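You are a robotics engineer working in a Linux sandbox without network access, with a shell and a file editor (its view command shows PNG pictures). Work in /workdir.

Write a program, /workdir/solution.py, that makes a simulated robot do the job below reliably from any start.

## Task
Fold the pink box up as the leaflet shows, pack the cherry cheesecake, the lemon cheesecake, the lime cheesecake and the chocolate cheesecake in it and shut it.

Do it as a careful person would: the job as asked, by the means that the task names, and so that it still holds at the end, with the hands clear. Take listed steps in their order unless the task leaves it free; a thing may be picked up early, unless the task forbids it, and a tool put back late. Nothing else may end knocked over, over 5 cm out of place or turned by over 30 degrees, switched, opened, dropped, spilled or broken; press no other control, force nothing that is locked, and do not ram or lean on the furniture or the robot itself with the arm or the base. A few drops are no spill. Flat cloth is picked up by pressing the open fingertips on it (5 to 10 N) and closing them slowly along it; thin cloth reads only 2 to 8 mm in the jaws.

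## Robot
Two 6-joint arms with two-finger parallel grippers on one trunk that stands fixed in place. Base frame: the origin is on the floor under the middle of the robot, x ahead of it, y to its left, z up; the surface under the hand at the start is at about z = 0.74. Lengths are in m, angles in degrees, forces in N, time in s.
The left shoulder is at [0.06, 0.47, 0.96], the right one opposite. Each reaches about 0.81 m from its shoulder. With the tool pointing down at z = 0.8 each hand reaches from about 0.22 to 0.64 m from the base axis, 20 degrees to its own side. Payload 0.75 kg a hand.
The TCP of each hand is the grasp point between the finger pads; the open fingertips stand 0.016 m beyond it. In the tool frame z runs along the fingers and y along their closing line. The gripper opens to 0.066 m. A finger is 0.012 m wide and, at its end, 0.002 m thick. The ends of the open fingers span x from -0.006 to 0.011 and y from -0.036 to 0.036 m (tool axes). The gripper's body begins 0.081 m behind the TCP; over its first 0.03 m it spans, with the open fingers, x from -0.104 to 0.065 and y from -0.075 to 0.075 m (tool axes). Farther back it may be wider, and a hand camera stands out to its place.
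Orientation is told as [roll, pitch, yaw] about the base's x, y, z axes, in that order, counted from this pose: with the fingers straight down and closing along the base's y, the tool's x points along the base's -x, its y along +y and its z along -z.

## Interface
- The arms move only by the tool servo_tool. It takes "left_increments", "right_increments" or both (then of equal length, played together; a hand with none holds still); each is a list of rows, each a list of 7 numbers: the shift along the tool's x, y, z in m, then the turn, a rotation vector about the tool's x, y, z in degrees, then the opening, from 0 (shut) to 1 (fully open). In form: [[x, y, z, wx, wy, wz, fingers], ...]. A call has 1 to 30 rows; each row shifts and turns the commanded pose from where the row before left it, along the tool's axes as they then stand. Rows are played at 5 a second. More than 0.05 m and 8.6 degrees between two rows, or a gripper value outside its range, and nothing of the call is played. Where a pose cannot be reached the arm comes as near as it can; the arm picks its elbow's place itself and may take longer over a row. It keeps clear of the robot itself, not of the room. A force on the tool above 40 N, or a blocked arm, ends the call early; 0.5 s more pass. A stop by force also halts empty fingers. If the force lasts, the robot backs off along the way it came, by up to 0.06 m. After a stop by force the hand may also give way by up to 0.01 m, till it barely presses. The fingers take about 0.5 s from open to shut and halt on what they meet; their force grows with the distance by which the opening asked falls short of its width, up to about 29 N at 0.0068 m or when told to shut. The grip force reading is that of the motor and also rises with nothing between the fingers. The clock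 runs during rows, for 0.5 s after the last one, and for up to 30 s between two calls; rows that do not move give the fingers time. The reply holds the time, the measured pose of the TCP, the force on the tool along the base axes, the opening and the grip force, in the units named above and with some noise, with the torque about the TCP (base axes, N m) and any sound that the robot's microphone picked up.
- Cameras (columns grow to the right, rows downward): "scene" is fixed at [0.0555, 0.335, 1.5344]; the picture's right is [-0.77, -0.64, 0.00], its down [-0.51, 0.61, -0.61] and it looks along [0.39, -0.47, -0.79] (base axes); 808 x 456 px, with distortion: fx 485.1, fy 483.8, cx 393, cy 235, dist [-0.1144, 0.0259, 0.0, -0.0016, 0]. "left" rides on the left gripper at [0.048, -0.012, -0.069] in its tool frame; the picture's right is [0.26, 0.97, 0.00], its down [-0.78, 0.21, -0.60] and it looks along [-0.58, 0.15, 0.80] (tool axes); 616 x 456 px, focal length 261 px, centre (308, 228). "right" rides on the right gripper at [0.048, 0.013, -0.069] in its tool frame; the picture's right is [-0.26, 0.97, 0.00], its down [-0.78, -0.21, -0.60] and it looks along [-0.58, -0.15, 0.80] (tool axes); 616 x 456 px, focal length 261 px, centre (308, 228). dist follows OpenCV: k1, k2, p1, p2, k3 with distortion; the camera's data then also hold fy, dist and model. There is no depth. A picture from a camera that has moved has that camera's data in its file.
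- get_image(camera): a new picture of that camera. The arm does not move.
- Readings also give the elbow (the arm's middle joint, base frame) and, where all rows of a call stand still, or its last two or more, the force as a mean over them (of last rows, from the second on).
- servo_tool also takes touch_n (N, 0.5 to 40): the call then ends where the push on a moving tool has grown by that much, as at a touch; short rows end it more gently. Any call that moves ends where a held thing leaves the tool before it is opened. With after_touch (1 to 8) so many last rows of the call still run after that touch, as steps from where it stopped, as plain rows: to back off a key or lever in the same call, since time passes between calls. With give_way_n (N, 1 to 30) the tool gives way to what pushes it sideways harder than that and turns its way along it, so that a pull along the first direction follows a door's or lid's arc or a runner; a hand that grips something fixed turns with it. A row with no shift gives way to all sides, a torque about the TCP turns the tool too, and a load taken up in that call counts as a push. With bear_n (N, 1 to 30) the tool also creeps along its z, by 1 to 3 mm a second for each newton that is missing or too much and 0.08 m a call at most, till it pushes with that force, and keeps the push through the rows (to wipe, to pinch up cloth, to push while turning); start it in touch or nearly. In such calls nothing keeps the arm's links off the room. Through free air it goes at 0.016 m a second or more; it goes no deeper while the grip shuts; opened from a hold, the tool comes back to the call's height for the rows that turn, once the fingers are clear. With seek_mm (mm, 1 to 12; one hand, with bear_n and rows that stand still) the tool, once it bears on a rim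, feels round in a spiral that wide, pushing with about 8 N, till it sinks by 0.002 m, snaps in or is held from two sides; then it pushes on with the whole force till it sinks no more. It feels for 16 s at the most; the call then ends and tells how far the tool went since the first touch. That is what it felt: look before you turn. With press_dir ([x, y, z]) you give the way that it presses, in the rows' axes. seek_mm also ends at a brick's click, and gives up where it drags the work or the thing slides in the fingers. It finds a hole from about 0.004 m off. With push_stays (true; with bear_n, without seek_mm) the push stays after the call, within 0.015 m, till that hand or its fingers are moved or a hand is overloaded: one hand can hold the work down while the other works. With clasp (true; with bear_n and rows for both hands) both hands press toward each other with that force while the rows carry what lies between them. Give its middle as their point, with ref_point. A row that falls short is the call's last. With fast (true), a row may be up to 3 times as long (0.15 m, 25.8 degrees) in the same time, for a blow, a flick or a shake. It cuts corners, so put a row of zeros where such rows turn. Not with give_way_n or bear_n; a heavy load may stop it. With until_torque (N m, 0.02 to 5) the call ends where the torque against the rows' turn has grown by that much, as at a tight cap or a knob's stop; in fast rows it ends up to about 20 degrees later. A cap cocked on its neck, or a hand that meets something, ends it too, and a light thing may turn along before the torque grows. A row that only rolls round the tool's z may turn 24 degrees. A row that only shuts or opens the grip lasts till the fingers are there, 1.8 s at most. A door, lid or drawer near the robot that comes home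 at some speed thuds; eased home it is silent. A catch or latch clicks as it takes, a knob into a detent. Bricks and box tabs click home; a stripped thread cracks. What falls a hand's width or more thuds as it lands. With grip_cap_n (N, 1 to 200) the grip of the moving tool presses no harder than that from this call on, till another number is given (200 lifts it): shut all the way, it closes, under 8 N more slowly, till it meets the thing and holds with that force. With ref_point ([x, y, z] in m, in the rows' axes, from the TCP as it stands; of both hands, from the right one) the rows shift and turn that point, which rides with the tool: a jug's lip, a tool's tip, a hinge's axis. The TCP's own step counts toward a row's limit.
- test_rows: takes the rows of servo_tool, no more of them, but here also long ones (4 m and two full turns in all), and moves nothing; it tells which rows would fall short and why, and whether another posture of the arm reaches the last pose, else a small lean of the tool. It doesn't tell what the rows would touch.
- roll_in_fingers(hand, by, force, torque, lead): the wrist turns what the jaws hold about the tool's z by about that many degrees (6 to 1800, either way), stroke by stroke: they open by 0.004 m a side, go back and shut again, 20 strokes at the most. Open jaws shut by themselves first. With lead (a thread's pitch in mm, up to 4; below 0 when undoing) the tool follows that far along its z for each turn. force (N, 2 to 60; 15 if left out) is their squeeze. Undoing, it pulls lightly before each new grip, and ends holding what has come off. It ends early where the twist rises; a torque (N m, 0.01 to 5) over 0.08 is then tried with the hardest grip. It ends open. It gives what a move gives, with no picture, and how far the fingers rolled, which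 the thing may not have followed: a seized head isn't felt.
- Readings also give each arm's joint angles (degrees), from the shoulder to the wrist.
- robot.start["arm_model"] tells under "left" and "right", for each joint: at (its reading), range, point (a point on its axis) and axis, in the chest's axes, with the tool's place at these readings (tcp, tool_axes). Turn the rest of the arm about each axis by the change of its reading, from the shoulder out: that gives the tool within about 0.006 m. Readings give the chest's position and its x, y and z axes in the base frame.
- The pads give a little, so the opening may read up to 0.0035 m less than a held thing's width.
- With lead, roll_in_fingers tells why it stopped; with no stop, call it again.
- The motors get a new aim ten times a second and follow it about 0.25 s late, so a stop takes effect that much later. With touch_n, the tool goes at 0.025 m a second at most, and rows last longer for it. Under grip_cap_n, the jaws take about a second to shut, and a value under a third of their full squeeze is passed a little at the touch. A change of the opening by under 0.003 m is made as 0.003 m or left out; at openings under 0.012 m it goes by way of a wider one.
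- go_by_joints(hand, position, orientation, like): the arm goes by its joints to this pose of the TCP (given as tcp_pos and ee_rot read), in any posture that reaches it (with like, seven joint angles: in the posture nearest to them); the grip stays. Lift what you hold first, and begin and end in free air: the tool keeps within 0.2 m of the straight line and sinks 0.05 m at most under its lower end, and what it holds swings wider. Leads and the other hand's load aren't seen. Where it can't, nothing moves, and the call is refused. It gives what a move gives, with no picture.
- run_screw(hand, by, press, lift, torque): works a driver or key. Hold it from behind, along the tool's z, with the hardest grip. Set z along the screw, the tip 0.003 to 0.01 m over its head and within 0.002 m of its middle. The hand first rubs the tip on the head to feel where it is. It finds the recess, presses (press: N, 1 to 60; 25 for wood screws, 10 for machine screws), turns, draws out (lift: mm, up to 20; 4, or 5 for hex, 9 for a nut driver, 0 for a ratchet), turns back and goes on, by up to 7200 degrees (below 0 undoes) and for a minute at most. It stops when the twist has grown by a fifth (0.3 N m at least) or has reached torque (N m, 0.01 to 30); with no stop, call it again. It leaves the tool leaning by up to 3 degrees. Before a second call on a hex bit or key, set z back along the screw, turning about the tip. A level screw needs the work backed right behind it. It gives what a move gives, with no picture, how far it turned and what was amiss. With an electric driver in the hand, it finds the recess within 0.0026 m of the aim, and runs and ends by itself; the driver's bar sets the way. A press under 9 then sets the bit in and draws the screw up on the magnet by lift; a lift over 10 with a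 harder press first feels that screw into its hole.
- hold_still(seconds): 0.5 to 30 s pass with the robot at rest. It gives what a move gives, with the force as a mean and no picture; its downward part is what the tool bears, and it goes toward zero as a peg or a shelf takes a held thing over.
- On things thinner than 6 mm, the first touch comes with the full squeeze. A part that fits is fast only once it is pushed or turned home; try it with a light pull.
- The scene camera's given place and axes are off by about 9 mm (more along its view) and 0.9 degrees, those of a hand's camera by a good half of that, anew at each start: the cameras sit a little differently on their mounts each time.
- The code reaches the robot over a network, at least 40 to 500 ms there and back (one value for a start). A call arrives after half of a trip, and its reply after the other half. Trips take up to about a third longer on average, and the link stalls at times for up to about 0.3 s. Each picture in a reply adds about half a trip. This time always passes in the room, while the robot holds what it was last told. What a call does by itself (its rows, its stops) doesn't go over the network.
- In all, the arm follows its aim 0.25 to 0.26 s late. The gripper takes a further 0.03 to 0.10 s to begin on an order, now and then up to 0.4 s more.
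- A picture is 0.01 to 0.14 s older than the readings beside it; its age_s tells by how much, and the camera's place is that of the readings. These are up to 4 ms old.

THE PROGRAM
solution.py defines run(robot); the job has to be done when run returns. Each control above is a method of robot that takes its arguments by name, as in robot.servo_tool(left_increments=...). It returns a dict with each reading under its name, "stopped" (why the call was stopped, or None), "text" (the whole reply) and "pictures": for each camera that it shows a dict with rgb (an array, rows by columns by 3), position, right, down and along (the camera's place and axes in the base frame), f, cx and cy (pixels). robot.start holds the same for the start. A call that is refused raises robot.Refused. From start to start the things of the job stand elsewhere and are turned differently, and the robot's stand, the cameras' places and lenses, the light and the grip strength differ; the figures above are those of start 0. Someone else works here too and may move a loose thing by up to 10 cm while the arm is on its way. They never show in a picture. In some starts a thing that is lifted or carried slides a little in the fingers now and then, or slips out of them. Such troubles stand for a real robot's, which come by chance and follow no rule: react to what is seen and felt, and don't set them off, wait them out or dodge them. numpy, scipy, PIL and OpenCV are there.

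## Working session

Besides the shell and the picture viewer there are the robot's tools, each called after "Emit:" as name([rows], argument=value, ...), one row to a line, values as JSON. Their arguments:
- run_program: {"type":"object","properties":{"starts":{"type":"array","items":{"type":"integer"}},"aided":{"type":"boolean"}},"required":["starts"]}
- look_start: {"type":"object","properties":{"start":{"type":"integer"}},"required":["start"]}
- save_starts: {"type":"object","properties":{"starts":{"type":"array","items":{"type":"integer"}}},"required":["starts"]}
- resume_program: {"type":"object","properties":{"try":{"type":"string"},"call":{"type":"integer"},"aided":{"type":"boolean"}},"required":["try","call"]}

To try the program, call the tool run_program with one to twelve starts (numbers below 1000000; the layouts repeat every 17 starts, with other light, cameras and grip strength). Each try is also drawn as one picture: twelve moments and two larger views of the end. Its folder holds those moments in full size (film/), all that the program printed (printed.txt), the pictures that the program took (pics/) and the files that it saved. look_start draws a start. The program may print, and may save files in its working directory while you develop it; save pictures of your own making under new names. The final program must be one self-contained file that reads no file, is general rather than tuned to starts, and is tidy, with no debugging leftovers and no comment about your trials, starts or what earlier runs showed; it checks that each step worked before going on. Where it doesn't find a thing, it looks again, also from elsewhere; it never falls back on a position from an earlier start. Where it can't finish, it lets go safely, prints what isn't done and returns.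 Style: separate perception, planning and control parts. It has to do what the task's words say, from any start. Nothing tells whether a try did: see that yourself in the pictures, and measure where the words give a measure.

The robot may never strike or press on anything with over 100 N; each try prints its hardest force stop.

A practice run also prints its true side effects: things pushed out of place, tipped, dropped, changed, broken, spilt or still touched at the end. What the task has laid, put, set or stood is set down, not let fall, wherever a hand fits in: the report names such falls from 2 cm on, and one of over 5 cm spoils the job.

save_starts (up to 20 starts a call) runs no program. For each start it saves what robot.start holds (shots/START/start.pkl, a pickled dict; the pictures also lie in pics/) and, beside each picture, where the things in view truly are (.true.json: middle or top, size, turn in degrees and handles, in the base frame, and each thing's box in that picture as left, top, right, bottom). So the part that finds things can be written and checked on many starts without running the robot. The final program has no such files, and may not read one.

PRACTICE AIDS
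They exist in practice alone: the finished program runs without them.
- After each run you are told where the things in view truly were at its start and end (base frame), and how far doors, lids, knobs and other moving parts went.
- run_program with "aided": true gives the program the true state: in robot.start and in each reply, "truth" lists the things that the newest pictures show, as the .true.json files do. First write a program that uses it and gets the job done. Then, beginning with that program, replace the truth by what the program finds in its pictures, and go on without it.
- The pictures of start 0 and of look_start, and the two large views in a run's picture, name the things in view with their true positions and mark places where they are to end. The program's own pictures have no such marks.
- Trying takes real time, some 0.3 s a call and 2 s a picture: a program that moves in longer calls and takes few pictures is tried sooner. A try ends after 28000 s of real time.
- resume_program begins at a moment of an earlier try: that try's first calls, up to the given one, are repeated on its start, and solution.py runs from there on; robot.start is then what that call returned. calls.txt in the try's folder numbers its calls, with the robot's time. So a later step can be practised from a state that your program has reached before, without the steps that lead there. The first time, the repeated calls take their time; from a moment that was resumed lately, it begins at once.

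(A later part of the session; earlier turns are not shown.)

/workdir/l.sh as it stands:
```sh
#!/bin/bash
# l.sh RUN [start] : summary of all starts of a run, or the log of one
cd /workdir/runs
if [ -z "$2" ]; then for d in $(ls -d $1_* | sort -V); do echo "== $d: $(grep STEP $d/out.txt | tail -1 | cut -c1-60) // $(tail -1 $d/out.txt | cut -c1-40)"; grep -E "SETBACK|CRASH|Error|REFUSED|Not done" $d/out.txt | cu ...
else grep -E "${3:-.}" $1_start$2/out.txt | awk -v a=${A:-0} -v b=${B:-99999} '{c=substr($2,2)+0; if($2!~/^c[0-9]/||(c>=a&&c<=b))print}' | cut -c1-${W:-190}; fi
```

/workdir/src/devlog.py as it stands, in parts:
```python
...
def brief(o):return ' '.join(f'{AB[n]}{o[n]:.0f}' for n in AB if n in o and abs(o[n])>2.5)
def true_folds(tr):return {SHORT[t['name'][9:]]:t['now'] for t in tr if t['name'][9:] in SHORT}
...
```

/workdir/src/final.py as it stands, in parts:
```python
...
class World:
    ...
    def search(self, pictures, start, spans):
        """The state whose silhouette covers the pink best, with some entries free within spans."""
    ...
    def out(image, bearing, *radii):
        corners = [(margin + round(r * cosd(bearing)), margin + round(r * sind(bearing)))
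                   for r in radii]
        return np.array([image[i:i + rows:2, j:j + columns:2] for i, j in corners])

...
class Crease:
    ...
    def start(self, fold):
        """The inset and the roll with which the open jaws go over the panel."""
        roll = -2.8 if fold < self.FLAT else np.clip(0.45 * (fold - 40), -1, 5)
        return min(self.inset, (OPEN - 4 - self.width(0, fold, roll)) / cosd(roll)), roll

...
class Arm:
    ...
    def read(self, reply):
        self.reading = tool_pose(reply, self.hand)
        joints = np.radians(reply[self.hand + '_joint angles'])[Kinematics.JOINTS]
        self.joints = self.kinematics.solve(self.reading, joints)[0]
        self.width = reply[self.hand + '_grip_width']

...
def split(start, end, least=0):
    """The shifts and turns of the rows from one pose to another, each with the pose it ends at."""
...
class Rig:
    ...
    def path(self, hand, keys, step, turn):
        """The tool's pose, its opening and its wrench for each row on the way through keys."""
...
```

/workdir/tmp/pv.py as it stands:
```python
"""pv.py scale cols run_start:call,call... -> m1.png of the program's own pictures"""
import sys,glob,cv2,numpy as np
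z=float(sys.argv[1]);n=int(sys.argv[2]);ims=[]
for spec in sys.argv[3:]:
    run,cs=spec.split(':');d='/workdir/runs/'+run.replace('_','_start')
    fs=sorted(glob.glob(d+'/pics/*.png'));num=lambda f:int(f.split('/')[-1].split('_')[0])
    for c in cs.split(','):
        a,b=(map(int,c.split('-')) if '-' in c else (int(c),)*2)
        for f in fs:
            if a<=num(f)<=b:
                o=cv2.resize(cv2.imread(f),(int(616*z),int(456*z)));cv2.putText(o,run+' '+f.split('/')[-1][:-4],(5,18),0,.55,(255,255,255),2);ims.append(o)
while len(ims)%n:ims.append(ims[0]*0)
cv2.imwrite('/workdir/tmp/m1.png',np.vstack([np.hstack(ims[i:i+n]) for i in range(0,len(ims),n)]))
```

View /workdir/tmp/m1.png

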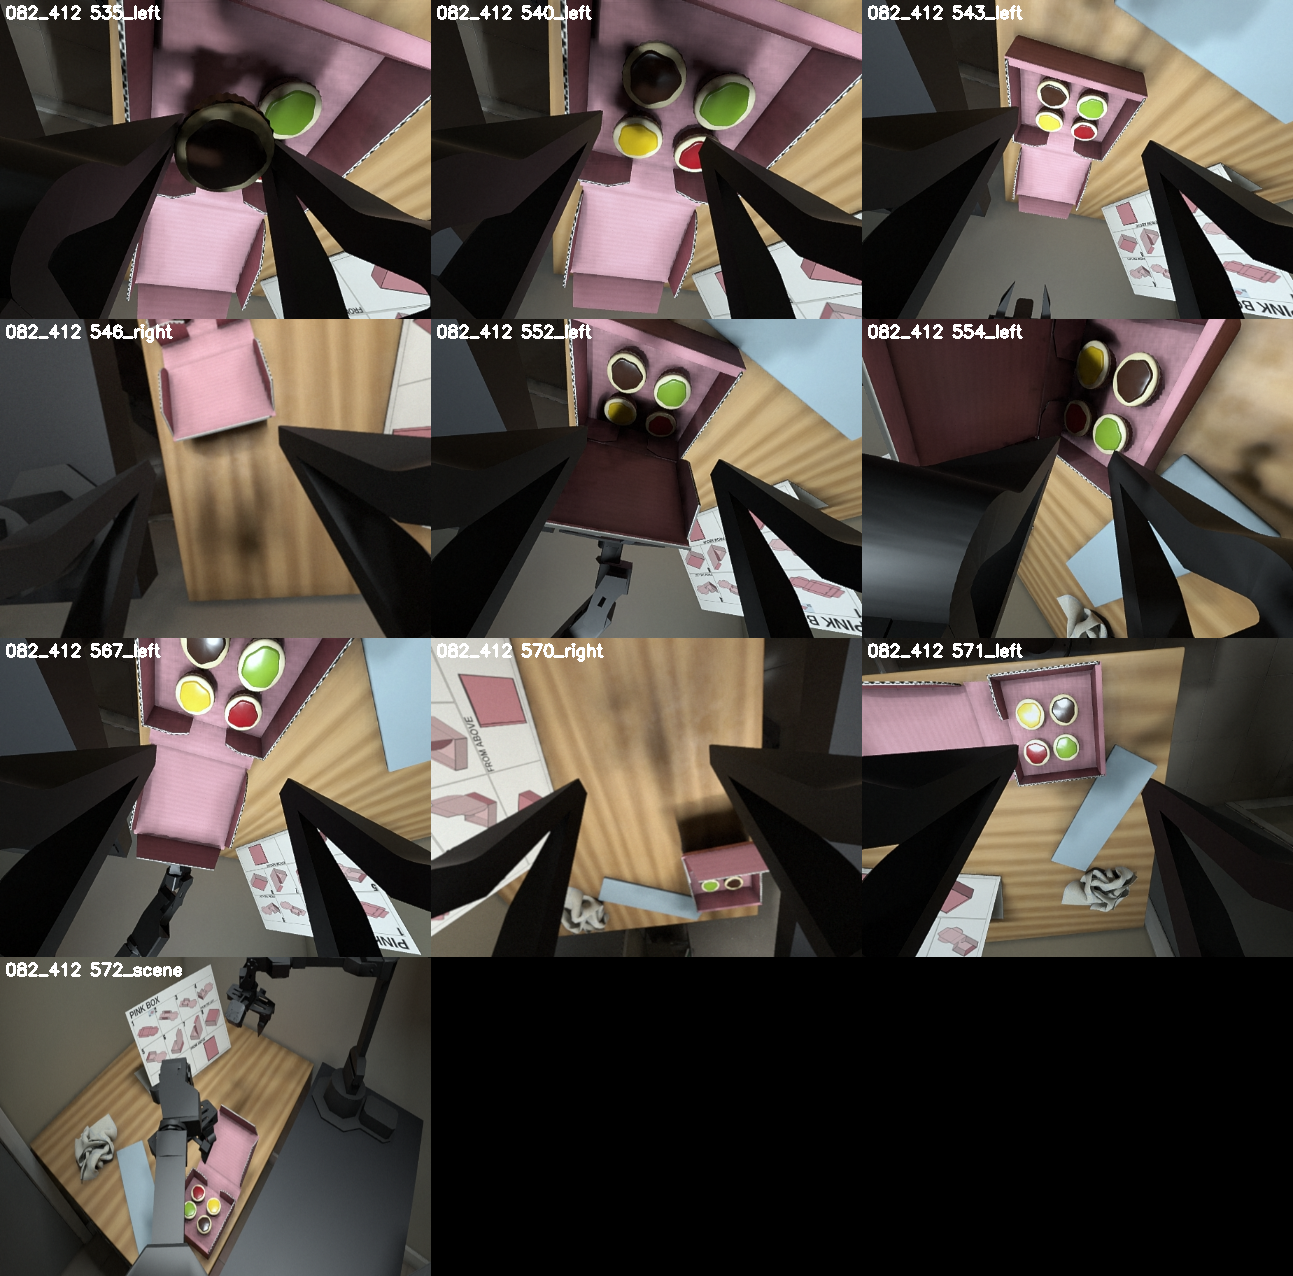

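```bash
cd /workdir; python3 - <<'E'
import glob,re
for d in sorted(glob.glob('runs/0[567]*_start*')):
    try:L=open(d+'/out.txt').read().split('\n')
    except:continue
    i=[k for k,l in enumerate(L) if 'STEP shut' in l]
    if not i:continue
    S=[l for l in L[i[0]:] if ' see ' in l]
    print(d[5:],' | '.join(re.search(r'see (\S+)',l)[1].split('.')[-2][:6]+' '+re.search(r'E\[(.*?)\]',l)[1] for l in S[1:6]))
E
W=190 ./l.sh 071 217 "shut|swing|tuck" | tail -40
```

```text
059_start4 shut 324 -84 184 | aim 325 -83 184 | shut 323 -84 184 | aim 324 -84 184 | shut 324 -84 184
061_start18 shut 323 -84 183 | aim 324 -83 183 | shut 324 -84 183 | aim 323 -84 183 | shut 323 -84 183
061_start24 shut 321 -84 184 | aim 322 -83 184 | shut 322 -83 184 | aim 322 -83 184 | shut 322 -83 184
061_start31 shut 311 -100 183 | aim 312 -99 183 | shut 311 -99 183 | aim 311 -99 183 | shut 311 -99 183
062_start19 shut 323 -96 184 | aim 324 -95 184 | shut 323 -94 184 | aim 323 -93 184 | shut 323 -93 184
062_start22 shut 313 -106 183 | aim 313 -106 183 | shut 313 -106 183 | aim 312 -106 183 | shut 312 -106 183
062_start27 shut 321 -120 191 | aim 323 -119 191 | shut 321 -119 191 | aim 321 -119 191 | shut 321 -119 191
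062_start32 shut 326 -95 184 | aim 326 -95 184 | shut 327 -93 183 | aim 326 -93 183 | shut 326 -93 183
062_start34 shut 325 -85 183 | aim 325 -84 183 | shut 325 -82 184 | aim 324 -82 184 | shut 325 -82 184
062_start37 shut 331 -82 182 | aim 330 -82 182 | shut 331 -81 182 | aim 330 -81 182 | shut 330 -81 182
062_start40 shut 310 -98 184 | aim 310 -96 184 | shut 309 -96 184 | aim 308 -96 184 | shut 309 -96 184
066_start111 swing_ 325 -95 184 | shut 325 -96 184 | check_ 325 -94 184 | shut 325 -94 184 | aim 325 -94 184
066_start114 swing_ 326 -98 183 | shut 326 -98 183 | aim 326 -98 183 | check_ 325 -80 183 | shut 329 -34 182
066_start35 swing_ 326 -97 183 | shut 326 -98 183 | aim 326 -97 183 | shut 325 -96 183 | aim 325 -95 183
066_start36 swing_ 310 -108 183 | shut 310 -109 183 | aim 310 -108 183 | shut 310 -109 183 | aim 310 -109 183
066_start38 swing_ 325 -99 183 | shut 323 -81 184 | aim 323 -81 184 | check_ 325 -99 184 | shut 324 -98 184
066_start41 swing_ 327 -96 183 | shut 326 -97 183 | aim 327 -96 183 | shut 326 -95 183 | aim 326 -95 183
066_start42 swing_ 325 -97 183 | shut 326 -98 183 | aim 326 -97 183 | shut 325 -97 183 | aim 325 -97 183
066_start44 swing_ 328 -120 190 | shut 328 -121 190 | aim 328 -121 190 | shut 328 -120 190 | aim 328 -120 190
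071_start128 swing_ 326 -97 183 | shut 327 -98 184 | aim 327 -97 184 | shut 325 -95 184 | aim 325 -95 184
071_start200 swing_ 325 -95 183 | shut 326 -96 183 | aim 326 -95 183 | shut 326 -95 183 | aim 326 -95 183
071_start205 swing_ 325 -100 183 | shut 325 -100 183 | aim 325 -99 183 | shut 324 -99 183 | aim 324 -99 183
071_start206 swing_ 309 -107 183 | shut 310 -108 183 | aim 310 -107 183 | shut 310 -108 183 | aim 309 -108 183
071_start217 swing_ 325 -95 183 | shut 325 -95 183 | aim 326 -95 183 | shut 326 -94 183 | aim 326 -94 183
071_start220 swing_ 333 -100 183 | shut 334 -100 183 | aim 334 -99 183 | shut 334 -100 183 | aim 334 -99 183
071_start233 swing_ 322 -99 184 | shut 322 -100 184 | aim 322 -99 184 | shut 322 -102 184 | aim 321 -102 184
071_start243 swing_ 312 -108 184 | shut 313 -109 184 | aim 313 -109 184 | shut 313 -109 183 | aim 313 -108 183
1021 c421 STEP shut the box 15:48:31 cpu 88
1026 c424   see shut.check_front.inspect l ok 224/239 s0.000 c1219 0.6s E[326 -95 183] sR90 sL90 bR91 bL90 fR90 fL90 wR94 wL95 F89 T76 I102 B18 L8 P53 | T[326 -95 183] OFF T85 I94
1030 c427   see shut.swing_lid.inspect r ok 126/131 s0.000 c1322 0.2s E[325 -95 183] sR89 sL90 bR91 bL90 fR90 fL90 wR95 wL95 F89 T76 I102 B18 L7 P53 | T[326 -95 183] OFF T85 I94
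1033 c428     m swing_lid.travel.go r tip [-0 292 127] err [-0 1 -1] F [-1 0 2] w65.9 sq0
1035 c429     m shut.swing_lid r tip [-5 248 30] err [-5 2 3] F [-2 0 -1] w65.9 sq0
1039 c430     m shut.swing_lid r tip [-2 68 174] err [-2 0 -0] F [4 2 1] w65.9 sq0
1043 c431     m shut.swing_lid r tip [-1 20 77] err [-1 -2 -0] F [3 3 3] w65.9 sq0
1045 c433   see shut.inspect l ok 112/116 s0.000 c833 0.7s E[325 -95 183] sR90 sL90 bR91 bL90 fR90 fL90 wR95 wL95 F89 T77 I102 B91 L68 P53 | T[326 -95 183] OFF T85 I94
1049 c434     m tuck.travel.go l tip [-0 -81 136] err [-0 1 1] F [-1 0 2] w27.4 sq0
1049 c435   see tuck.aim.glance l ok 50/52 s0.000 c1856 0.2s E[326 -95 183] sR90 sL90 bR91 bL90 fR90 fL90 wR95 wL95 F89 T77 I102 B91 L68 P54 | T[326 -95 183] OFF T85 I94
1051 c436     m shut.tuck.approach l tip [2 -72 115] err [2 -1 -1] F [1 -3 2] w27.4 sq0
1052 c437     m shut.tuck.approach l tip [1 -71 116] err [1 -0 -0] F [1 -3 1] w27.4 sq0
1054 c438     m shut.tuck l tip [-0 -63 107] err [-0 -0 0] F [2 -3 1] w27.4 sq0
1057 c439     m shut.tuck.approach r tip [-3 96 35] err [-3 -1 1] F [2 1 2] w65.9 sq0
1058 c440     m shut.tuck.approach r tip [0 98 34] err [0 0 -0] F [-2 0 -1] w65.9 sq0
1059 c441     m shut.tuck r tip [-2 86 35] err [-2 -1 0] F [3 2 3] w65.9 sq0
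1061 c442     m shut.tuck l tip [-2 -47 99] err [-2 1 2] F [1 -7 3] w27.9 sq2
1061 c442     m shut.tuck r tip [-4 87 33] err [-4 -0 -1] F [3 6 2] w65.9 sq0
1063 c443     m shut.tuck l tip [-1 -54 71] err [-1 1 2] F [-0 -3 3] w28.1 sq2
1067 c444     m shut.tuck l tip [-0 -60 70] err [-0 -1 -1] F [3 -7 1] w32.3 sq1
1071 c445     m shut.tuck l tip [1 -62 54] err [1 -0 2] F [-1 3 21] w32.3 sq0
1074 c446     m shut.tuck l tip [-1 -61 103] err [-1 1 2] F [-1 3 -1] w32.3 sq0
1074 c446     m shut.tuck r tip [0 111 67] err [0 1 -3] F [-4 -2 -2] w65.9 sq0
1078 c448   see shut.inspect l ok 144/158 s0.000 c816 1.9s E[326 -94 183] sR89 sL92 bR91 bL90 fR90 fL90 wR95 wL95 F90 T76 I102 B86 L94 P88 | T[326 -93 183] OFF T85 I94
1084 c451     m shut.press_front.approach l tip [1 -73 60] err [1 -0 -1] F [1 0 1] w65.9 sq0
1085 c452     m shut.press_front.approach l tip [1 -73 59] err [1 -0 -2] F [-4 8 -1] w65.9 sq0
1086 c453     m shut.press_front.approach l tip [0 -73 61] err [0 0 0] F [-3 9 -2] w65.9 sq0
1089 c454     m shut.press_front l tip [-0 -74 53] err [-0 -1 1] F [0 0 28] w65.7 sq0
1117 c456     m shut.press_front l tip [-2 -74 101] err [-2 -1 1] F [-0 -1 -2] w65.9 sq0
1119 c458   see shut.inspect l ok 115/127 s0.000 c810 1.2s E[326 -93 183] sR89 sL92 bR91 bL90 fR90 fL90 wR95 wL95 F90 T75 I102 B86 L94 P88 | T[326 -93 183] OFF T87 I94
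1132 c461 PRINT The box is folded, packed and shut.
```

```bash
cd /workdir; ls runs/082_start402/pics | grep png | tail -16 | tr '\n' ' '; python3 tmp/pv.py 0.6 3 082_402:520-600
```

```text
494_left.png 497_right.png 503_left.png 506_left.png 518_left.png 522_left.png 524_left.png 526_left.png 534_left.png 536_left.png 546_right.png 552_left.png 554_left.png 566_left.png 568_left.png 576_left.png 
```

View /workdir/tmp/m1.png

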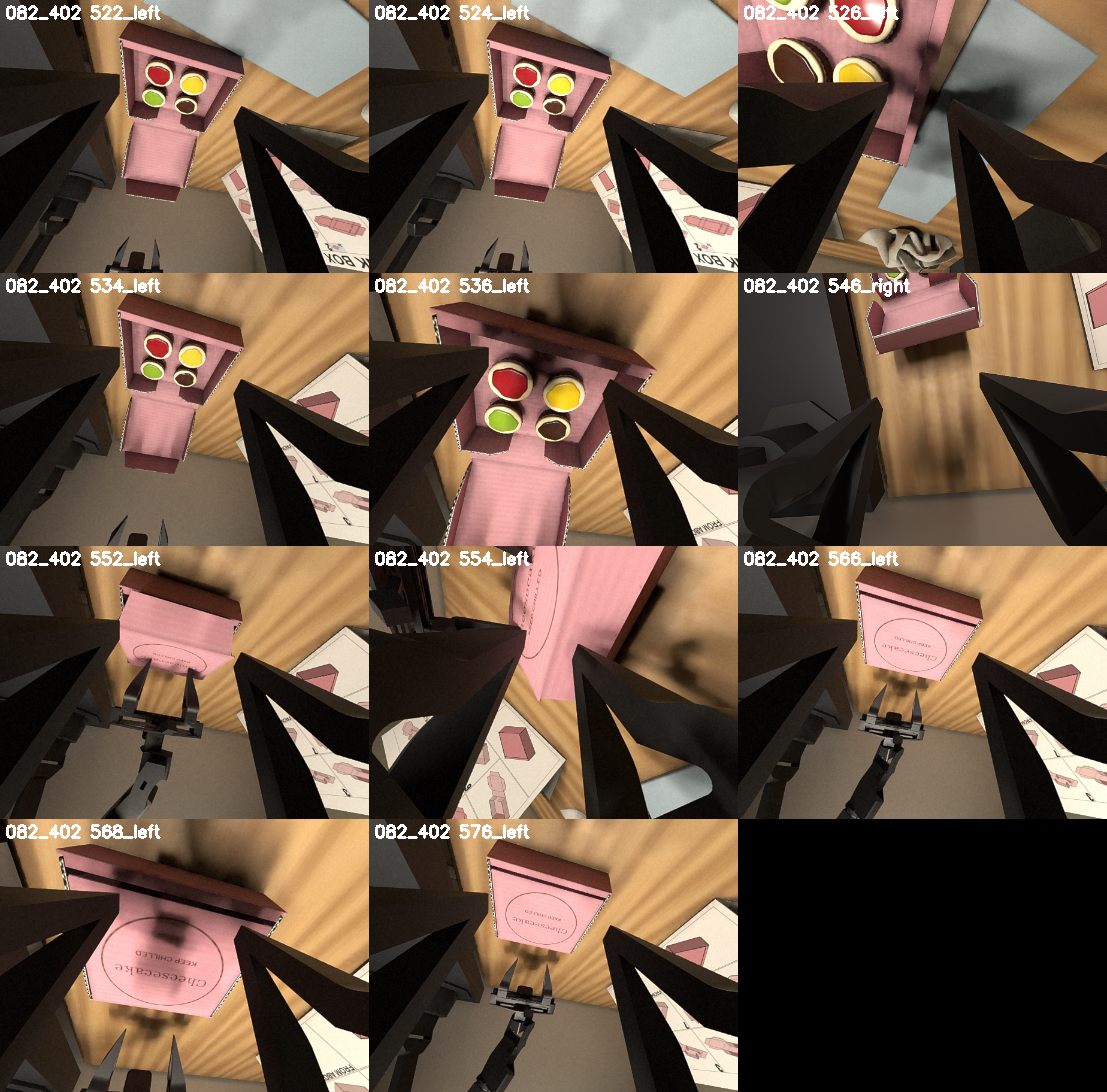

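```bash
cd /workdir; python3 tmp/pv.py 0.7 3 082_402:494-518 082_412:552; for s in 114 38; do echo == $s; W=200 ./l.sh 066 $s "shut|swing|tuck" | head -34; done
```

```text
== 114
1084 c464 STEP shut the box 13:00:24 cpu 103
1086 c465     m shut.go_to_view.travel r tip [2 300 260] err [2 -0 -0] F [-4 1 1] w65.9 sq0
1089 c467   see shut.check_front.inspect l ok 216/240 s0.001 c1393 0.4s E[325 -99 183] sR91 sL91 bR91 bL91 fR90 fL90 wR94 wL95 F89 T75 I102 B15 L9 P55 | T[326 -94 183] OFF T85 I94
1091 c468     m shut.go_to_view.travel l tip [-2 -134 184] err [-2 1 4] F [-2 4 0] w65.9 sq0
1093 c470   see shut.swing_lid.inspect r ok 107/117 s0.001 c1270 0.2s E[326 -98 183] sR91 sL91 bR91 bL91 fR90 fL90 wR95 wL95 F89 T75 I102 B15 L9 P54 | T[326 -94 183] OFF T85 I94
1096 c471     m shut.swing_lid.travel r tip [-0 292 124] err [-0 0 1] F [-1 0 2] w65.9 sq0
1098 c472     m shut.swing_lid r tip [-4 249 25] err [-4 2 2] F [-3 -0 -1] w65.9 sq0
1104 c473     m shut.swing_lid r tip [1 63 174] err [1 -0 -0] F [3 3 0] w65.9 sq0
1108 c474     m shut.swing_lid r tip [2 21 74] err [2 -1 -3] F [3 3 3] w65.9 sq0
1109 c476   see shut.inspect l ok 101/104 s0.000 c999 0.9s E[326 -98 183] sR90 sL90 bR91 bL91 fR90 fL90 wR95 wL95 F89 T75 I102 B91 L70 P54 | T[326 -95 183] OFF T85
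1114 c477     m shut.tuck.travel l tip [-0 -81 139] err [-0 1 5] F [-1 0 2] w27.9 sq0
1114 c478   see tuck.aim.glance l ok 48/55 s0.000 c1869 0.2s E[326 -98 183] sR90 sL90 bR91 bL91 fR90 fL90 wR95 wL95 F89 T75 I102 B91 L70 P54 | T[326 -94 183] OFF T85
1116 c479     m shut.tuck.approach l tip [0 -68 119] err [0 3 3] F [1 -3 2] w27.9 sq0
1117 c480     m shut.tuck.approach l tip [0 -70 117] err [0 1 1] F [-1 1 2] w27.9 sq0
1118 c481     m shut.tuck l tip [-0 -60 109] err [-0 2 2] F [2 -5 2] w27.9 sq0
1121 c482     m shut.tuck.approach r tip [-0 95 33] err [-0 -2 -2] F [3 1 2] w65.9 sq0
1122 c483     m shut.tuck.approach r tip [1 97 32] err [1 -0 -3] F [-4 -2 -3] w65.9 sq0
1123 c484     m shut.tuck.approach r tip [1 97 32] err [1 -0 -2] F [-4 -2 -2] w65.9 sq0
1124 c485     m shut.tuck.approach r tip [1 98 34] err [1 0 -1] F [-3 -1 -4] w65.9 sq0
1126 c486     m shut.tuck r tip [-1 85 35] err [-1 -2 0] F [4 4 2] w65.9 sq0
1128 c487     m shut.tuck l tip [-2 -46 100] err [-2 2 3] F [2 -7 3] w28.6 sq1
1128 c487     m shut.tuck r tip [-2 86 34] err [-2 -2 -1] F [3 5 1] w65.9 sq0
1128 c487 SETBACK shut the box : FAKE mid tuck @ shut:2632 tuck:2608
1128 c487 PRINT shut the box: FAKE mid tuck
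1136 c490     m shut.go_to_view.travel r tip [1 304 262] err [1 4 2] F [0 -1 -3] w65.9 sq0
1140 c492   see shut.check_front.inspect l ok 196/232 s0.002 c2152 2.7s E[325 -80 183] sR91 sL91 bR87 bL86 fR90 fL90 wR92 wL92 F90 T75 I102 B68 L18 P78 | T[325 -76 183] OFF T85 I94 P59 L42
1144 c493     m shut.go_to_view.travel l tip [-2 -135 179] err [-2 -0 -1] F [-3 5 -0] w65.5 sq0
1147 c494     m shut.swing_lid.travel r tip [1 146 159] err [1 -2 0] F [-1 0 2] w65.9 sq0
1150 c495     m shut.swing_lid r tip [-1 48 161] err [-1 -0 0] F [3 3 0] w65.9 sq0
1154 c496     m shut.swing_lid r tip [-5 20 89] err [-5 -2 12] F [5 9 17] w65.9 sq0
1156 c498   see shut.inspect l ok 128/191 s0.058 c1659 6.2s E[329 -34 182] sR88 sL92 bR87 bL86 fR90 fL90 wR95 wL99 F102 T75 I102 B81 L50 P58 | T[327 -29 181] OFF L58 B74 bR99 bL99 wR91 wL92 T85
1166 c499     m shut.tuck.travel l tip [-0 -81 134] err [-0 2 2] F [-1 0 2] w27.5 sq0
1166 c500   see tuck.aim.glance l BAD 51/123 s0.262 c996 0.5s E[329 -34 182] sR88 sL92 bR87 bL86 fR90 fL90 wR95 wL99 F102 T75 I102 B81 L50 P58 | T[327 -29 181] OFF L58 B77 bL98 wR91 T85 wL92 F89 I94
1166 c500 SETBACK shut the box : the box is not as it was last seen @ shut:2632 tuck:2601 aim:2004 glance:1997
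== 38
1275 c505 STEP shut the box 13:04:49 cpu 115
1279 c506     m shut.go_to_view.travel r tip [1 302 258] err [1 2 -2] F [-5 0 1] w66.1 sq0
1282 c508   see shut.check_front.inspect l ok 235/266 s0.000 c1331 0.5s E[325 -99 183] sR90 sL90 bR91 bL90 fR85 fL85 wR94 wL93 F89 T75 I102 B14 L10 P56 | T[328 -96 184] OFF T86 I94
1285 c509     m shut.go_to_view.travel l tip [-0 -137 177] err [-0 -2 -3] F [-3 4 0] w66.1 sq0
1286 c511   see shut.swing_lid.inspect r ok 119/122 s0.001 c1362 0.2s E[325 -99 183] sR89 sL90 bR91 bL90 fR84 fL85 wR94 wL94 F89 T75 I102 B14 L10 P55 | T[328 -96 184] OFF T86 I94
1290 c512     m shut.swing_lid.travel r tip [-1 294 122] err [-1 1 -1] F [-0 -0 2] w66.1 sq0
1292 c513     m shut.swing_lid r tip [32 199 25] err [-6 -1 3] F [-2 1 -0] w66.1 sq0
1299 c514     m shut.swing_lid r tip [54 14 173] err [-1 -2 -1] F [3 3 0] w66.1 sq0
1303 c515     m shut.swing_lid r tip [58 -26 73] err [-1 -1 -3] F [3 3 2] w66.1 sq0
1306 c517   see shut.inspect l ok 35/39 s0.000 c1942 6.2s E[323 -81 184] sR89 sL88 bR91 bL90 fR84 fL85 wR94 wL94 F89 T75 I102 B70 L90 P56 | T[328 -96 184] OFF L70 B90 T86
1317 c518     m shut.tuck.travel l tip [0 -83 129] err [0 -1 -4] F [-3 5 -2] w26.8 sq0
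1317 c519   see tuck.aim.glance l BAD 32/66 s0.098 c1197 0.5s E[323 -81 184] sR89 sL88 bR91 bL90 fR84 fL85 wR94 wL94 F89 T75 I102 B70 L90 P56 | T[328 -96 184] OFF L70 B90 T86
1317 c519 SETBACK shut the box : the box is not as it was last seen @ shut:2632 tuck:2601 aim:2004 glance:1997
1317 c519 PRINT shut the box: the box is not as it was last seen
1327 c522     m shut.go_to_view.travel r tip [0 302 257] err [0 2 -3] F [-1 -0 -3] w66.1 sq0
1331 c524   see shut.check_front.inspect l ok 241/263 s0.006 c1482 3.2s E[325 -99 184] sR90 sL90 bR86 bL88 fR84 fL84 wR91 wL89 F89 T74 I102 B42 L52 P44 | T[328 -95 184] OFF T86 I94 P56 L40
1336 c525     m shut.go_to_view.travel l tip [-1 -135 180] err [-1 0 0] F [3 -5 -1] w65.9 sq0
1340 c526     m shut.swing_lid.travel r tip [-0 149 109] err [-0 -1 -3] F [-1 0 2] w66.1 sq0
1343 c527     m shut.swing_lid r tip [-3 16 101] err [-3 -2 1] F [3 3 2] w65.9 sq0
1346 c528     m shut.swing_lid r tip [-2 20 76] err [-2 -2 -1] F [5 4 2] w65.9 sq0
1348 c530   see shut.inspect l ok 108/124 s0.000 c925 0.9s E[324 -98 184] sR90 sL90 bR86 bL88 fR84 fL84 wR91 wL89 F89 T74 I102 B89 L70 P44 | T[328 -95 185] OFF bR90 P56 T86 I94
1353 c531     m shut.tuck.travel l tip [1 -80 136] err [1 -1 -4] F [-1 1 2] w27.9 sq0
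1353 c532   see tuck.aim.glance l ok 43/60 s0.000 c1765 0.2s E[325 -99 184] sR90 sL90 bR86 bL88 fR84 fL84 wR91 wL89 F89 T74 I102 B88 L70 P46 | T[328 -95 185] OFF P56 bR90 T86
1355 c533     m shut.tuck.approach l tip [-1 -70 120] err [-1 1 1] F [2 -5 2] w27.9 sq0
1357 c534     m shut.tuck l tip [-1 -62 111] err [-1 2 1] F [3 -5 3] w27.9 sq0
1360 c535     m shut.tuck.approach r tip [-5 95 35] err [-5 -3 1] F [3 2 3] w66.1 sq0
1362 c536     m shut.tuck.approach r tip [-4 97 34] err [-4 -0 -0] F [-4 -1 -2] w66.1 sq0
1363 c537     m shut.tuck.approach r tip [-2 98 33] err [-2 0 -1] F [-2 -1 -3] w66.1 sq0
1364 c538     m shut.tuck.approach r tip [-0 97 33] err [-0 -1 -1] F [-4 -1 -3] w66.1 sq0
1366 c539     m shut.tuck r tip [-4 86 36] err [-4 -2 2] F [3 4 2] w66.1 sq0
1368 c540     m shut.tuck l tip [-3 -46 101] err [-3 2 4] F [2 -8 3] w28.3 sq0
1368 c540     m shut.tuck r tip [-5 85 36] err [-5 -2 1] F [3 6 2] w66.1 sq0
1370 c541     m shut.tuck l tip [-1 -53 72] err [-1 2 2] F [-1 -2 3] w29.0 sq2
1374 c542     m shut.tuck l tip [-1 -59 74] err [-1 1 2] F [3 -8 1] w32.2 sq0
```

View /workdir/tmp/m1.png

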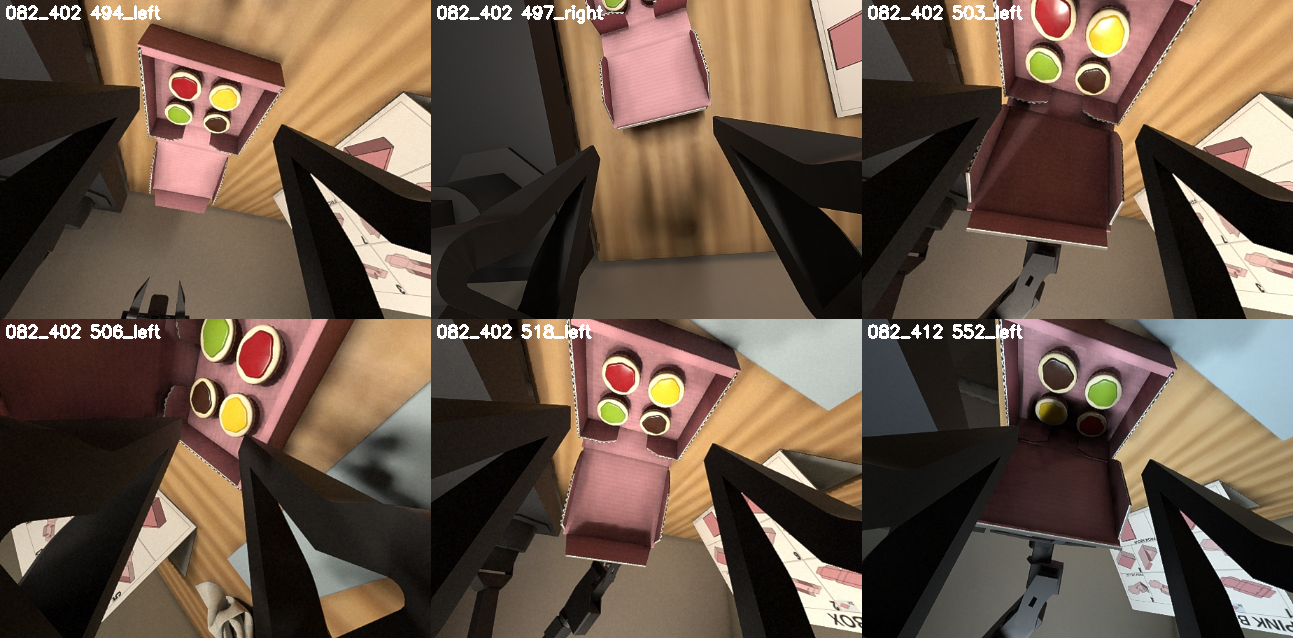

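```bash
cd /workdir; cat > solution.py <<'E'
import sys;sys.path.insert(0,'/workdir/src')
from devlog import *
def run(robot):
    print({k:v for k,v in robot.start.items() if k.startswith(('right_','left_'))})
    for c in('scene','left','right'):
        r=robot.get_image(camera=c);tr=r['truth']
        print(c,brief(true_folds(tr)),[(t['name'],t['centre'],t.get('yaw'),t.get('tilt')) for t in tr if t['name'] in('pink box','cake board')])
E
```

```text
(no output)
```

Emit:
resume_program(try="082_start412", call=493, aided=true)

```text
start 412: the program ran to its end; ended at 1146 s after 3 calls; force stops 0; side effects: none; picture: runs/083_start412/film.png
truly, at the start (base frame, m): pink box middle [0.416, -0.178, 0.741], turned -168.0 degrees; cherry cheesecake middle [0.618, 0.057, 0.762], turned 82.0 degrees; pink box inside top [0.417, -0.18, 0.743], turned -168.0 degrees; lemon cheesecake middle [0.539, 0.068, 0.762], turned 132.0 degrees; lime cheesecake middle [0.459, 0.08, 0.762], turned -178.0 degrees; chocolate cheesecake middle [0.38, 0.091, 0.762], turned -128.0 degrees; pink box right side middle [0.312, -0.2, 0.741], turned to -0.0 degrees (shut 90.0, open 0.0); cake board middle [0.499, 0.074, 0.745], turned 82.0 degrees; pink box right back ear middle [0.334, -0.301, 0.741], turned to 0.0 degrees (shut 90.0, open 0.0); pink box back wall middle [0.438, -0.28, 0.741], turned to -0.0 degrees (shut 90.0, open 0.0); pink box inner wall middle [0.383, -0.022, 0.741], turned to 0.0 degrees (shut 90.0, open 0.0); pink box right front ear middle [0.291, -0.097, 0.741], turned to -0.0 degrees (shut 90.0, open 0.0); pink box front wall middle [0.395, -0.077, 0.741], turned to -0.0 degrees (shut 90.0, open 0.0); pink box wall top middle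 [0.389, -0.049, 0.741], turned to -0.0 degrees (shut 90.0, open 0.0); pink box right lid wing middle [0.365, -0.399, 0.741], turned to 0.0 degrees (shut 90.0, open 0.0); pink box lid middle [0.458, -0.376, 0.741], turned to 0.0 degrees (shut 90.0, open 0.0)
truly, at the end (base frame, m): pink box middle [0.329, -0.093, 0.741], turned -176.0 degrees; cherry cheesecake middle [0.366, -0.126, 0.755], turned 47.0 degrees; pink box inside top [0.33, -0.095, 0.743], turned -176.0 degrees; lemon cheesecake middle [0.304, -0.128, 0.755], turned 71.0 degrees; lime cheesecake middle [0.359, -0.072, 0.755], turned 141.0 degrees; chocolate cheesecake middle [0.299, -0.071, 0.755], turned -164.0 degrees; pink box wall top middle [0.324, -0.017, 0.791], turned to 87.4 degrees (shut 90.0, open 0.0); pink box front wall middle [0.324, -0.014, 0.766], turned to 89.4 degrees (shut 90.0, open 0.0); pink box lid flap middle [0.348, -0.357, 0.835], turned to 56.1 degrees (shut 90.0, open 0.0); pink box left side middle [0.411, -0.087, 0.766], turned to 89.1 degrees (shut 90.0, open 0.0); pink box right side middle [0.248, -0.099, 0.766], turned to 89.1 degrees (shut 90.0, open 0.0); pink box left lid wing middle [0.419, -0.276, 0.804], turned to 93.8 degrees (shut 90.0, open 0.0); pink box right lid wing middle [0.267, -0.287, 0.804], turned to 92.6 degrees (shut 90.0, open 0.0); pink box lid middle [0.343, -0.287, 0.785], turned to 8.0 degrees (shut 90.0, open 0.0); cake board middle [0.499, 0.074, 0.745], turned 82.0 degrees; pink box left back ear middle [0.389, -0.165, 0.766], turned to 89.3 degrees (shut 90.0, open 0.0)
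truly, parts that move: pink box right side turns from 90 (shut) to 0 (open) degrees: -0 at the start, -0 to 139.4 on the way, 89.1 at the end; pink box right back ear turns from 90 (shut) to 0 (open) degrees: 0 at the start, -10.1 to 153.4 on the way, 89.2 at the end; pink box back wall turns from 90 (shut) to 0 (open) degrees: -0 at the start, -1.7 to 36.8 on the way, 16.1 at the end; pink box inner wall turns from 90 (shut) to 0 (open) degrees: 0 at the start, 0 to 108.8 on the way, 91.8 at the end; pink box right front ear turns from 90 (shut) to 0 (open) degrees: -0 at the start, -10.1 to 150.1 on the way, 89.6 at the end; pink box front wall turns from 90 (shut) to 0 (open) degrees: -0 at the start, -1.3 to 90.7 on the way, 89.4 at the end; pink box wall top turns from 90 (shut) to 0 (open) degrees: -0 at the start, -0.3 to 97.7 on the way, 87.4 at the end; pink box right lid wing turns from 90 (shut) to 0 (open) degrees: 0 at the start, -0.3 to 155.2 on the way, 92.6 at the end
{'left_tcp_pos': [0.3197, 0.0429, 0.9325], 'left_ee_rot': [0.7, -20.5, -84.9], 'left_force': [1.3, -2.0, -1.0], 'left_wrist_torque': [-0.06, -0.03, 0.03], 'left_grip_width': 0.066, 'left_grip_force': 0.1, 'left_joint angles': [55.0, 19.4, 0.0, 90.9, 11.9, 52.2, -35.7], 'left_elbow': [0.1489, 0.3431, 1.223], 'right_tcp_pos': [0.3517, -0.4082, 1.0078], 'right_ee_rot': [1.2, 28.2, -85.9], 'right_force': [3.3, -0.2, -0.2], 'right_wrist_torque': [-0.01, 0.11, 0.06], 'right_grip_width': 0.066, 'right_grip_force': 0.0, 'right_joint angles': [-6.3, -9.8, 0.0, 115.6, 28.5, 79.8, 73.3], 'right_elbow': [0.0681, -0.471, 1.2659]}
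scene sR89 sL89 fL90 wR93 wL94 F89 T87 I92 L8 P56 [('pink box', [0.329, -0.093, 0.741], -176.0, 0), ('cake board', [0.499, 0.074, 0.745], 82.0, 0)]
left sR89 sL89 bL89 wR93 wL94 F89 T87 L8 P56 [('pink box', [0.329, -0.093, 0.741], -176.0, 0), ('cake board', [0.499, 0.074, 0.745], 82.0, 0)]
right sR89 sL89 bL89 wR93 wL94 F89 T87 L8 P56 [('pink box', [0.329, -0.093, 0.741], -176.0, 0), ('cake board', [0.499, 0.074, 0.745], 82.0, 0)]
```

Emit:
resume_program(try="082_start412", call=495, aided=true)

```text
start 412: the program ran to its end; ended at 1151 s after 3 calls; force stops 0; side effects: none; picture: runs/084_start412/film.png
truly, at the start (base frame, m): pink box middle [0.416, -0.178, 0.741], turned -168.0 degrees; cherry cheesecake middle [0.618, 0.057, 0.762], turned 82.0 degrees; pink box inside top [0.417, -0.18, 0.743], turned -168.0 degrees; lemon cheesecake middle [0.539, 0.068, 0.762], turned 132.0 degrees; lime cheesecake middle [0.459, 0.08, 0.762], turned -178.0 degrees; chocolate cheesecake middle [0.38, 0.091, 0.762], turned -128.0 degrees; pink box right side middle [0.312, -0.2, 0.741], turned to -0.0 degrees (shut 90.0, open 0.0); cake board middle [0.499, 0.074, 0.745], turned 82.0 degrees; pink box right back ear middle [0.334, -0.301, 0.741], turned to 0.0 degrees (shut 90.0, open 0.0); pink box back wall middle [0.438, -0.28, 0.741], turned to -0.0 degrees (shut 90.0, open 0.0); pink box inner wall middle [0.383, -0.022, 0.741], turned to 0.0 degrees (shut 90.0, open 0.0); pink box right front ear middle [0.291, -0.097, 0.741], turned to -0.0 degrees (shut 90.0, open 0.0); pink box front wall middle [0.395, -0.077, 0.741], turned to -0.0 degrees (shut 90.0, open 0.0); pink box wall top middle [0.389, -0.049, 0.741], turned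 to -0.0 degrees (shut 90.0, open 0.0); pink box right lid wing middle [0.365, -0.399, 0.741], turned to 0.0 degrees (shut 90.0, open 0.0); pink box lid middle [0.458, -0.376, 0.741], turned to 0.0 degrees (shut 90.0, open 0.0)
truly, at the end (base frame, m): pink box middle [0.329, -0.093, 0.741], turned -176.0 degrees; cherry cheesecake middle [0.366, -0.126, 0.755], turned 47.0 degrees; pink box inside top [0.33, -0.095, 0.743], turned -176.0 degrees; lemon cheesecake middle [0.304, -0.128, 0.755], turned 71.0 degrees; lime cheesecake middle [0.359, -0.072, 0.755], turned 141.0 degrees; chocolate cheesecake middle [0.299, -0.071, 0.755], turned -164.0 degrees; pink box lid flap middle [0.348, -0.357, 0.835], turned to 56.1 degrees (shut 90.0, open 0.0); pink box lid middle [0.343, -0.287, 0.785], turned to 8.0 degrees (shut 90.0, open 0.0); pink box left lid wing middle [0.419, -0.276, 0.804], turned to 93.8 degrees (shut 90.0, open 0.0); pink box right lid wing middle [0.267, -0.287, 0.804], turned to 92.6 degrees (shut 90.0, open 0.0); pink box wall top middle [0.324, -0.017, 0.791], turned to 87.4 degrees (shut 90.0, open 0.0); pink box back wall middle [0.337, -0.196, 0.748], turned to 16.1 degrees (shut 90.0, open 0.0); pink box front wall middle [0.324, -0.014, 0.766], turned to 89.4 degrees (shut 90.0, open 0.0); pink box left back ear middle [0.389, -0.165, 0.766], turned to 89.3 degrees (shut 90.0, open 0.0); pink box right back ear middle [0.281, -0.173, 0.766], turned to 89.2 degrees (shut 90.0, open 0.0); pink box left side middle [0.411, -0.087, 0.766], turned to 89.1 degrees (shut 90.0, open 0.0)
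truly, parts that move: pink box right side turns from 90 (shut) to 0 (open) degrees: -0 at the start, -0 to 89.1 on the way, 89.1 at the end; pink box right back ear turns from 90 (shut) to 0 (open) degrees: 0 at the start, 0 to 89.2 on the way, 89.2 at the end; pink box back wall turns from 90 (shut) to 0 (open) degrees: -0 at the start, -0 to 16.1 on the way, 16.1 at the end; pink box inner wall turns from 90 (shut) to 0 (open) degrees: 0 at the start, 0 to 0 on the way, 0 at the end; pink box right front ear turns from 90 (shut) to 0 (open) degrees: -0 at the start, -0 to -0 on the way, -0 at the end; pink box front wall turns from 90 (shut) to 0 (open) degrees: -0 at the start, -0 to 89.4 on the way, 89.4 at the end; pink box wall top turns from 90 (shut) to 0 (open) degrees: -0 at the start, -0 to 87.4 on the way, 87.4 at the end; pink box right lid wing turns from 90 (shut) to 0 (open) degrees: 0 at the start, 0 to 92.6 on the way, 92.6 at the end
{'left_tcp_pos': [0.32, 0.0431, 0.9336], 'left_ee_rot': [0.8, -20.6, -84.9], 'left_force': [1.1, -2.6, -1.1], 'left_wrist_torque': [-0.03, -0.07, 0.01], 'left_grip_width': 0.066, 'left_grip_force': 0.0, 'left_joint angles': [54.9, 19.2, 0.0, 90.8, 11.9, 52.2, -35.7], 'left_elbow': [0.1491, 0.3431, 1.2239], 'right_tcp_pos': [0.3433, -0.3576, 0.7708], 'right_ee_rot': [0.8, 41.8, -84.3], 'right_force': [1.9, -1.0, -0.4], 'right_wrist_torque': [0.13, 0.08, 0.05], 'right_grip_width': 0.066, 'right_grip_force': 0.0, 'right_joint angles': [-4.0, 27.0, 0.0, 132.5, 61.8, 48.5, 26.7], 'right_elbow': [0.2491, -0.4832, 1.2]}
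scene sL89 bR89 bL89 wR93 wL94 F89 T87 B16 L8 P56 [('pink box', [0.329, -0.093, 0.741], -176.0, 0)]
left sL89 bR89 bL89 wR93 wL94 F89 T87 B16 L8 P56 [('pink box', [0.329, -0.093, 0.741], -176.0, 0)]
right sL89 bR89 bL89 wR93 wL94 F89 T87 B16 L8 P56 [('pink box', [0.329, -0.093, 0.741], -176.0, 0)]
```

Emit:
resume_program(try="082_start412", call=496, aided=true)

```text
start 412: the program ran to its end; ended at 1157 s after 3 calls; force stops 0; side effects: cake box lid is still touched; picture: runs/085_start412/film.png
truly, at the start (base frame, m): pink box middle [0.416, -0.178, 0.741], turned -168.0 degrees; cherry cheesecake middle [0.618, 0.057, 0.762], turned 82.0 degrees; pink box inside top [0.417, -0.18, 0.743], turned -168.0 degrees; lemon cheesecake middle [0.539, 0.068, 0.762], turned 132.0 degrees; lime cheesecake middle [0.459, 0.08, 0.762], turned -178.0 degrees; chocolate cheesecake middle [0.38, 0.091, 0.762], turned -128.0 degrees; pink box right side middle [0.312, -0.2, 0.741], turned to -0.0 degrees (shut 90.0, open 0.0); cake board middle [0.499, 0.074, 0.745], turned 82.0 degrees; pink box right back ear middle [0.334, -0.301, 0.741], turned to 0.0 degrees (shut 90.0, open 0.0); pink box back wall middle [0.438, -0.28, 0.741], turned to -0.0 degrees (shut 90.0, open 0.0); pink box inner wall middle [0.383, -0.022, 0.741], turned to 0.0 degrees (shut 90.0, open 0.0); pink box right front ear middle [0.291, -0.097, 0.741], turned to -0.0 degrees (shut 90.0, open 0.0); pink box front wall middle [0.395, -0.077, 0.741], turned to -0.0 degrees (shut 90.0, open 0.0); pink box wall top middle [0.389, -0.049, 0.741], turned to -0.0 degrees (shut 90.0, open 0.0); pink box right lid wing middle [0.365, -0.399, 0.741], turned to 0.0 degrees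 (shut 90.0, open 0.0); pink box lid middle [0.458, -0.376, 0.741], turned to 0.0 degrees (shut 90.0, open 0.0)
truly, at the end (base frame, m): pink box middle [0.329, -0.093, 0.741], turned -176.0 degrees; cherry cheesecake middle [0.366, -0.126, 0.755], turned 47.0 degrees; pink box inside top [0.33, -0.095, 0.743], turned -176.0 degrees; lemon cheesecake middle [0.304, -0.128, 0.755], turned 71.0 degrees; lime cheesecake middle [0.359, -0.072, 0.755], turned 141.0 degrees; chocolate cheesecake middle [0.299, -0.071, 0.755], turned -164.0 degrees; pink box lid flap middle [0.332, -0.133, 0.943], turned to 56.1 degrees (shut 90.0, open 0.0); pink box lid middle [0.335, -0.165, 0.863], turned to 18.5 degrees (shut 90.0, open 0.0); pink box left lid wing middle [0.409, -0.141, 0.863], turned to 93.8 degrees (shut 90.0, open 0.0); pink box right lid wing middle [0.257, -0.152, 0.863], turned to 92.6 degrees (shut 90.0, open 0.0); pink box back wall middle [0.335, -0.175, 0.766], turned to 82.1 degrees (shut 90.0, open 0.0); pink box wall top middle [0.324, -0.017, 0.791], turned to 87.4 degrees (shut 90.0, open 0.0); pink box left back ear middle [0.389, -0.165, 0.766], turned to 89.3 degrees (shut 90.0, open 0.0); pink box right back ear middle [0.281, -0.173, 0.766], turned to 89.2 degrees (shut 90.0, open 0.0); pink box front wall middle [0.324, -0.014, 0.766], turned to 89.4 degrees (shut 90.0, open 0.0); pink box left side middle [0.411, -0.087, 0.766], turned to 89.1 degrees (shut 90.0, open 0.0)
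truly, parts that move: pink box right side turns from 90 (shut) to 0 (open) degrees: -0 at the start, -0 to 89.1 on the way, 89.1 at the end; pink box right back ear turns from 90 (shut) to 0 (open) degrees: 0 at the start, 0 to 89.2 on the way, 89.2 at the end; pink box back wall turns from 90 (shut) to 0 (open) degrees: -0 at the start, -0 to 82.1 on the way, 82.1 at the end; pink box inner wall turns from 90 (shut) to 0 (open) degrees: 0 at the start, 0 to 0 on the way, 0 at the end; pink box right front ear turns from 90 (shut) to 0 (open) degrees: -0 at the start, -0 to -0 on the way, -0 at the end; pink box front wall turns from 90 (shut) to 0 (open) degrees: -0 at the start, -0 to 89.4 on the way, 89.4 at the end; pink box wall top turns from 90 (shut) to 0 (open) degrees: -0 at the start, -0 to 87.4 on the way, 87.4 at the end; pink box right lid wing turns from 90 (shut) to 0 (open) degrees: 0 at the start, 0 to 92.6 on the way, 92.6 at the end
{'left_tcp_pos': [0.3202, 0.0432, 0.9349], 'left_ee_rot': [0.8, -20.7, -84.9], 'left_force': [1.0, -2.3, -0.8], 'left_wrist_torque': [-0.02, -0.05, 0.01], 'left_grip_width': 0.066, 'left_grip_force': 0.0, 'left_joint angles': [54.9, 19.1, 0.0, 90.8, 11.9, 52.2, -35.7], 'left_elbow': [0.1491, 0.3441, 1.2239], 'right_tcp_pos': [0.3319, -0.1744, 0.9161], 'right_ee_rot': [2.1, 42.5, -84.6], 'right_force': [-4.1, -3.6, 0.7], 'right_wrist_torque': [0.05, 0.09, 0.07], 'right_grip_width': 0.066, 'right_grip_force': 0.0, 'right_joint angles': [30.1, 5.5, 0.0, 123.8, 58.3, 44.8, 74.3], 'right_elbow': [0.1361, -0.4262, 1.253]}
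scene sL89 bR89 bL89 wR93 wL94 F89 T87 B82 L18 P56 [('pink box', [0.329, -0.093, 0.741], -176.0, 0)]
left sL89 bR89 bL89 wR93 wL94 F89 T87 B82 L18 P56 [('pink box', [0.329, -0.093, 0.741], -176.0, 0)]
right sL89 bR89 bL89 wR93 wL94 F89 T87 B82 L18 P56 [('pink box', [0.329, -0.093, 0.741], -176.0, 0)]
```

Emit:
save_starts(starts=[412,402])

```text
shots/412: start.pkl, pics/000_scene.true.json, pics/000_right.true.json, pics/000_left.true.json
shots/402: start.pkl, pics/000_scene.true.json, pics/000_right.true.json, pics/000_left.true.json
```

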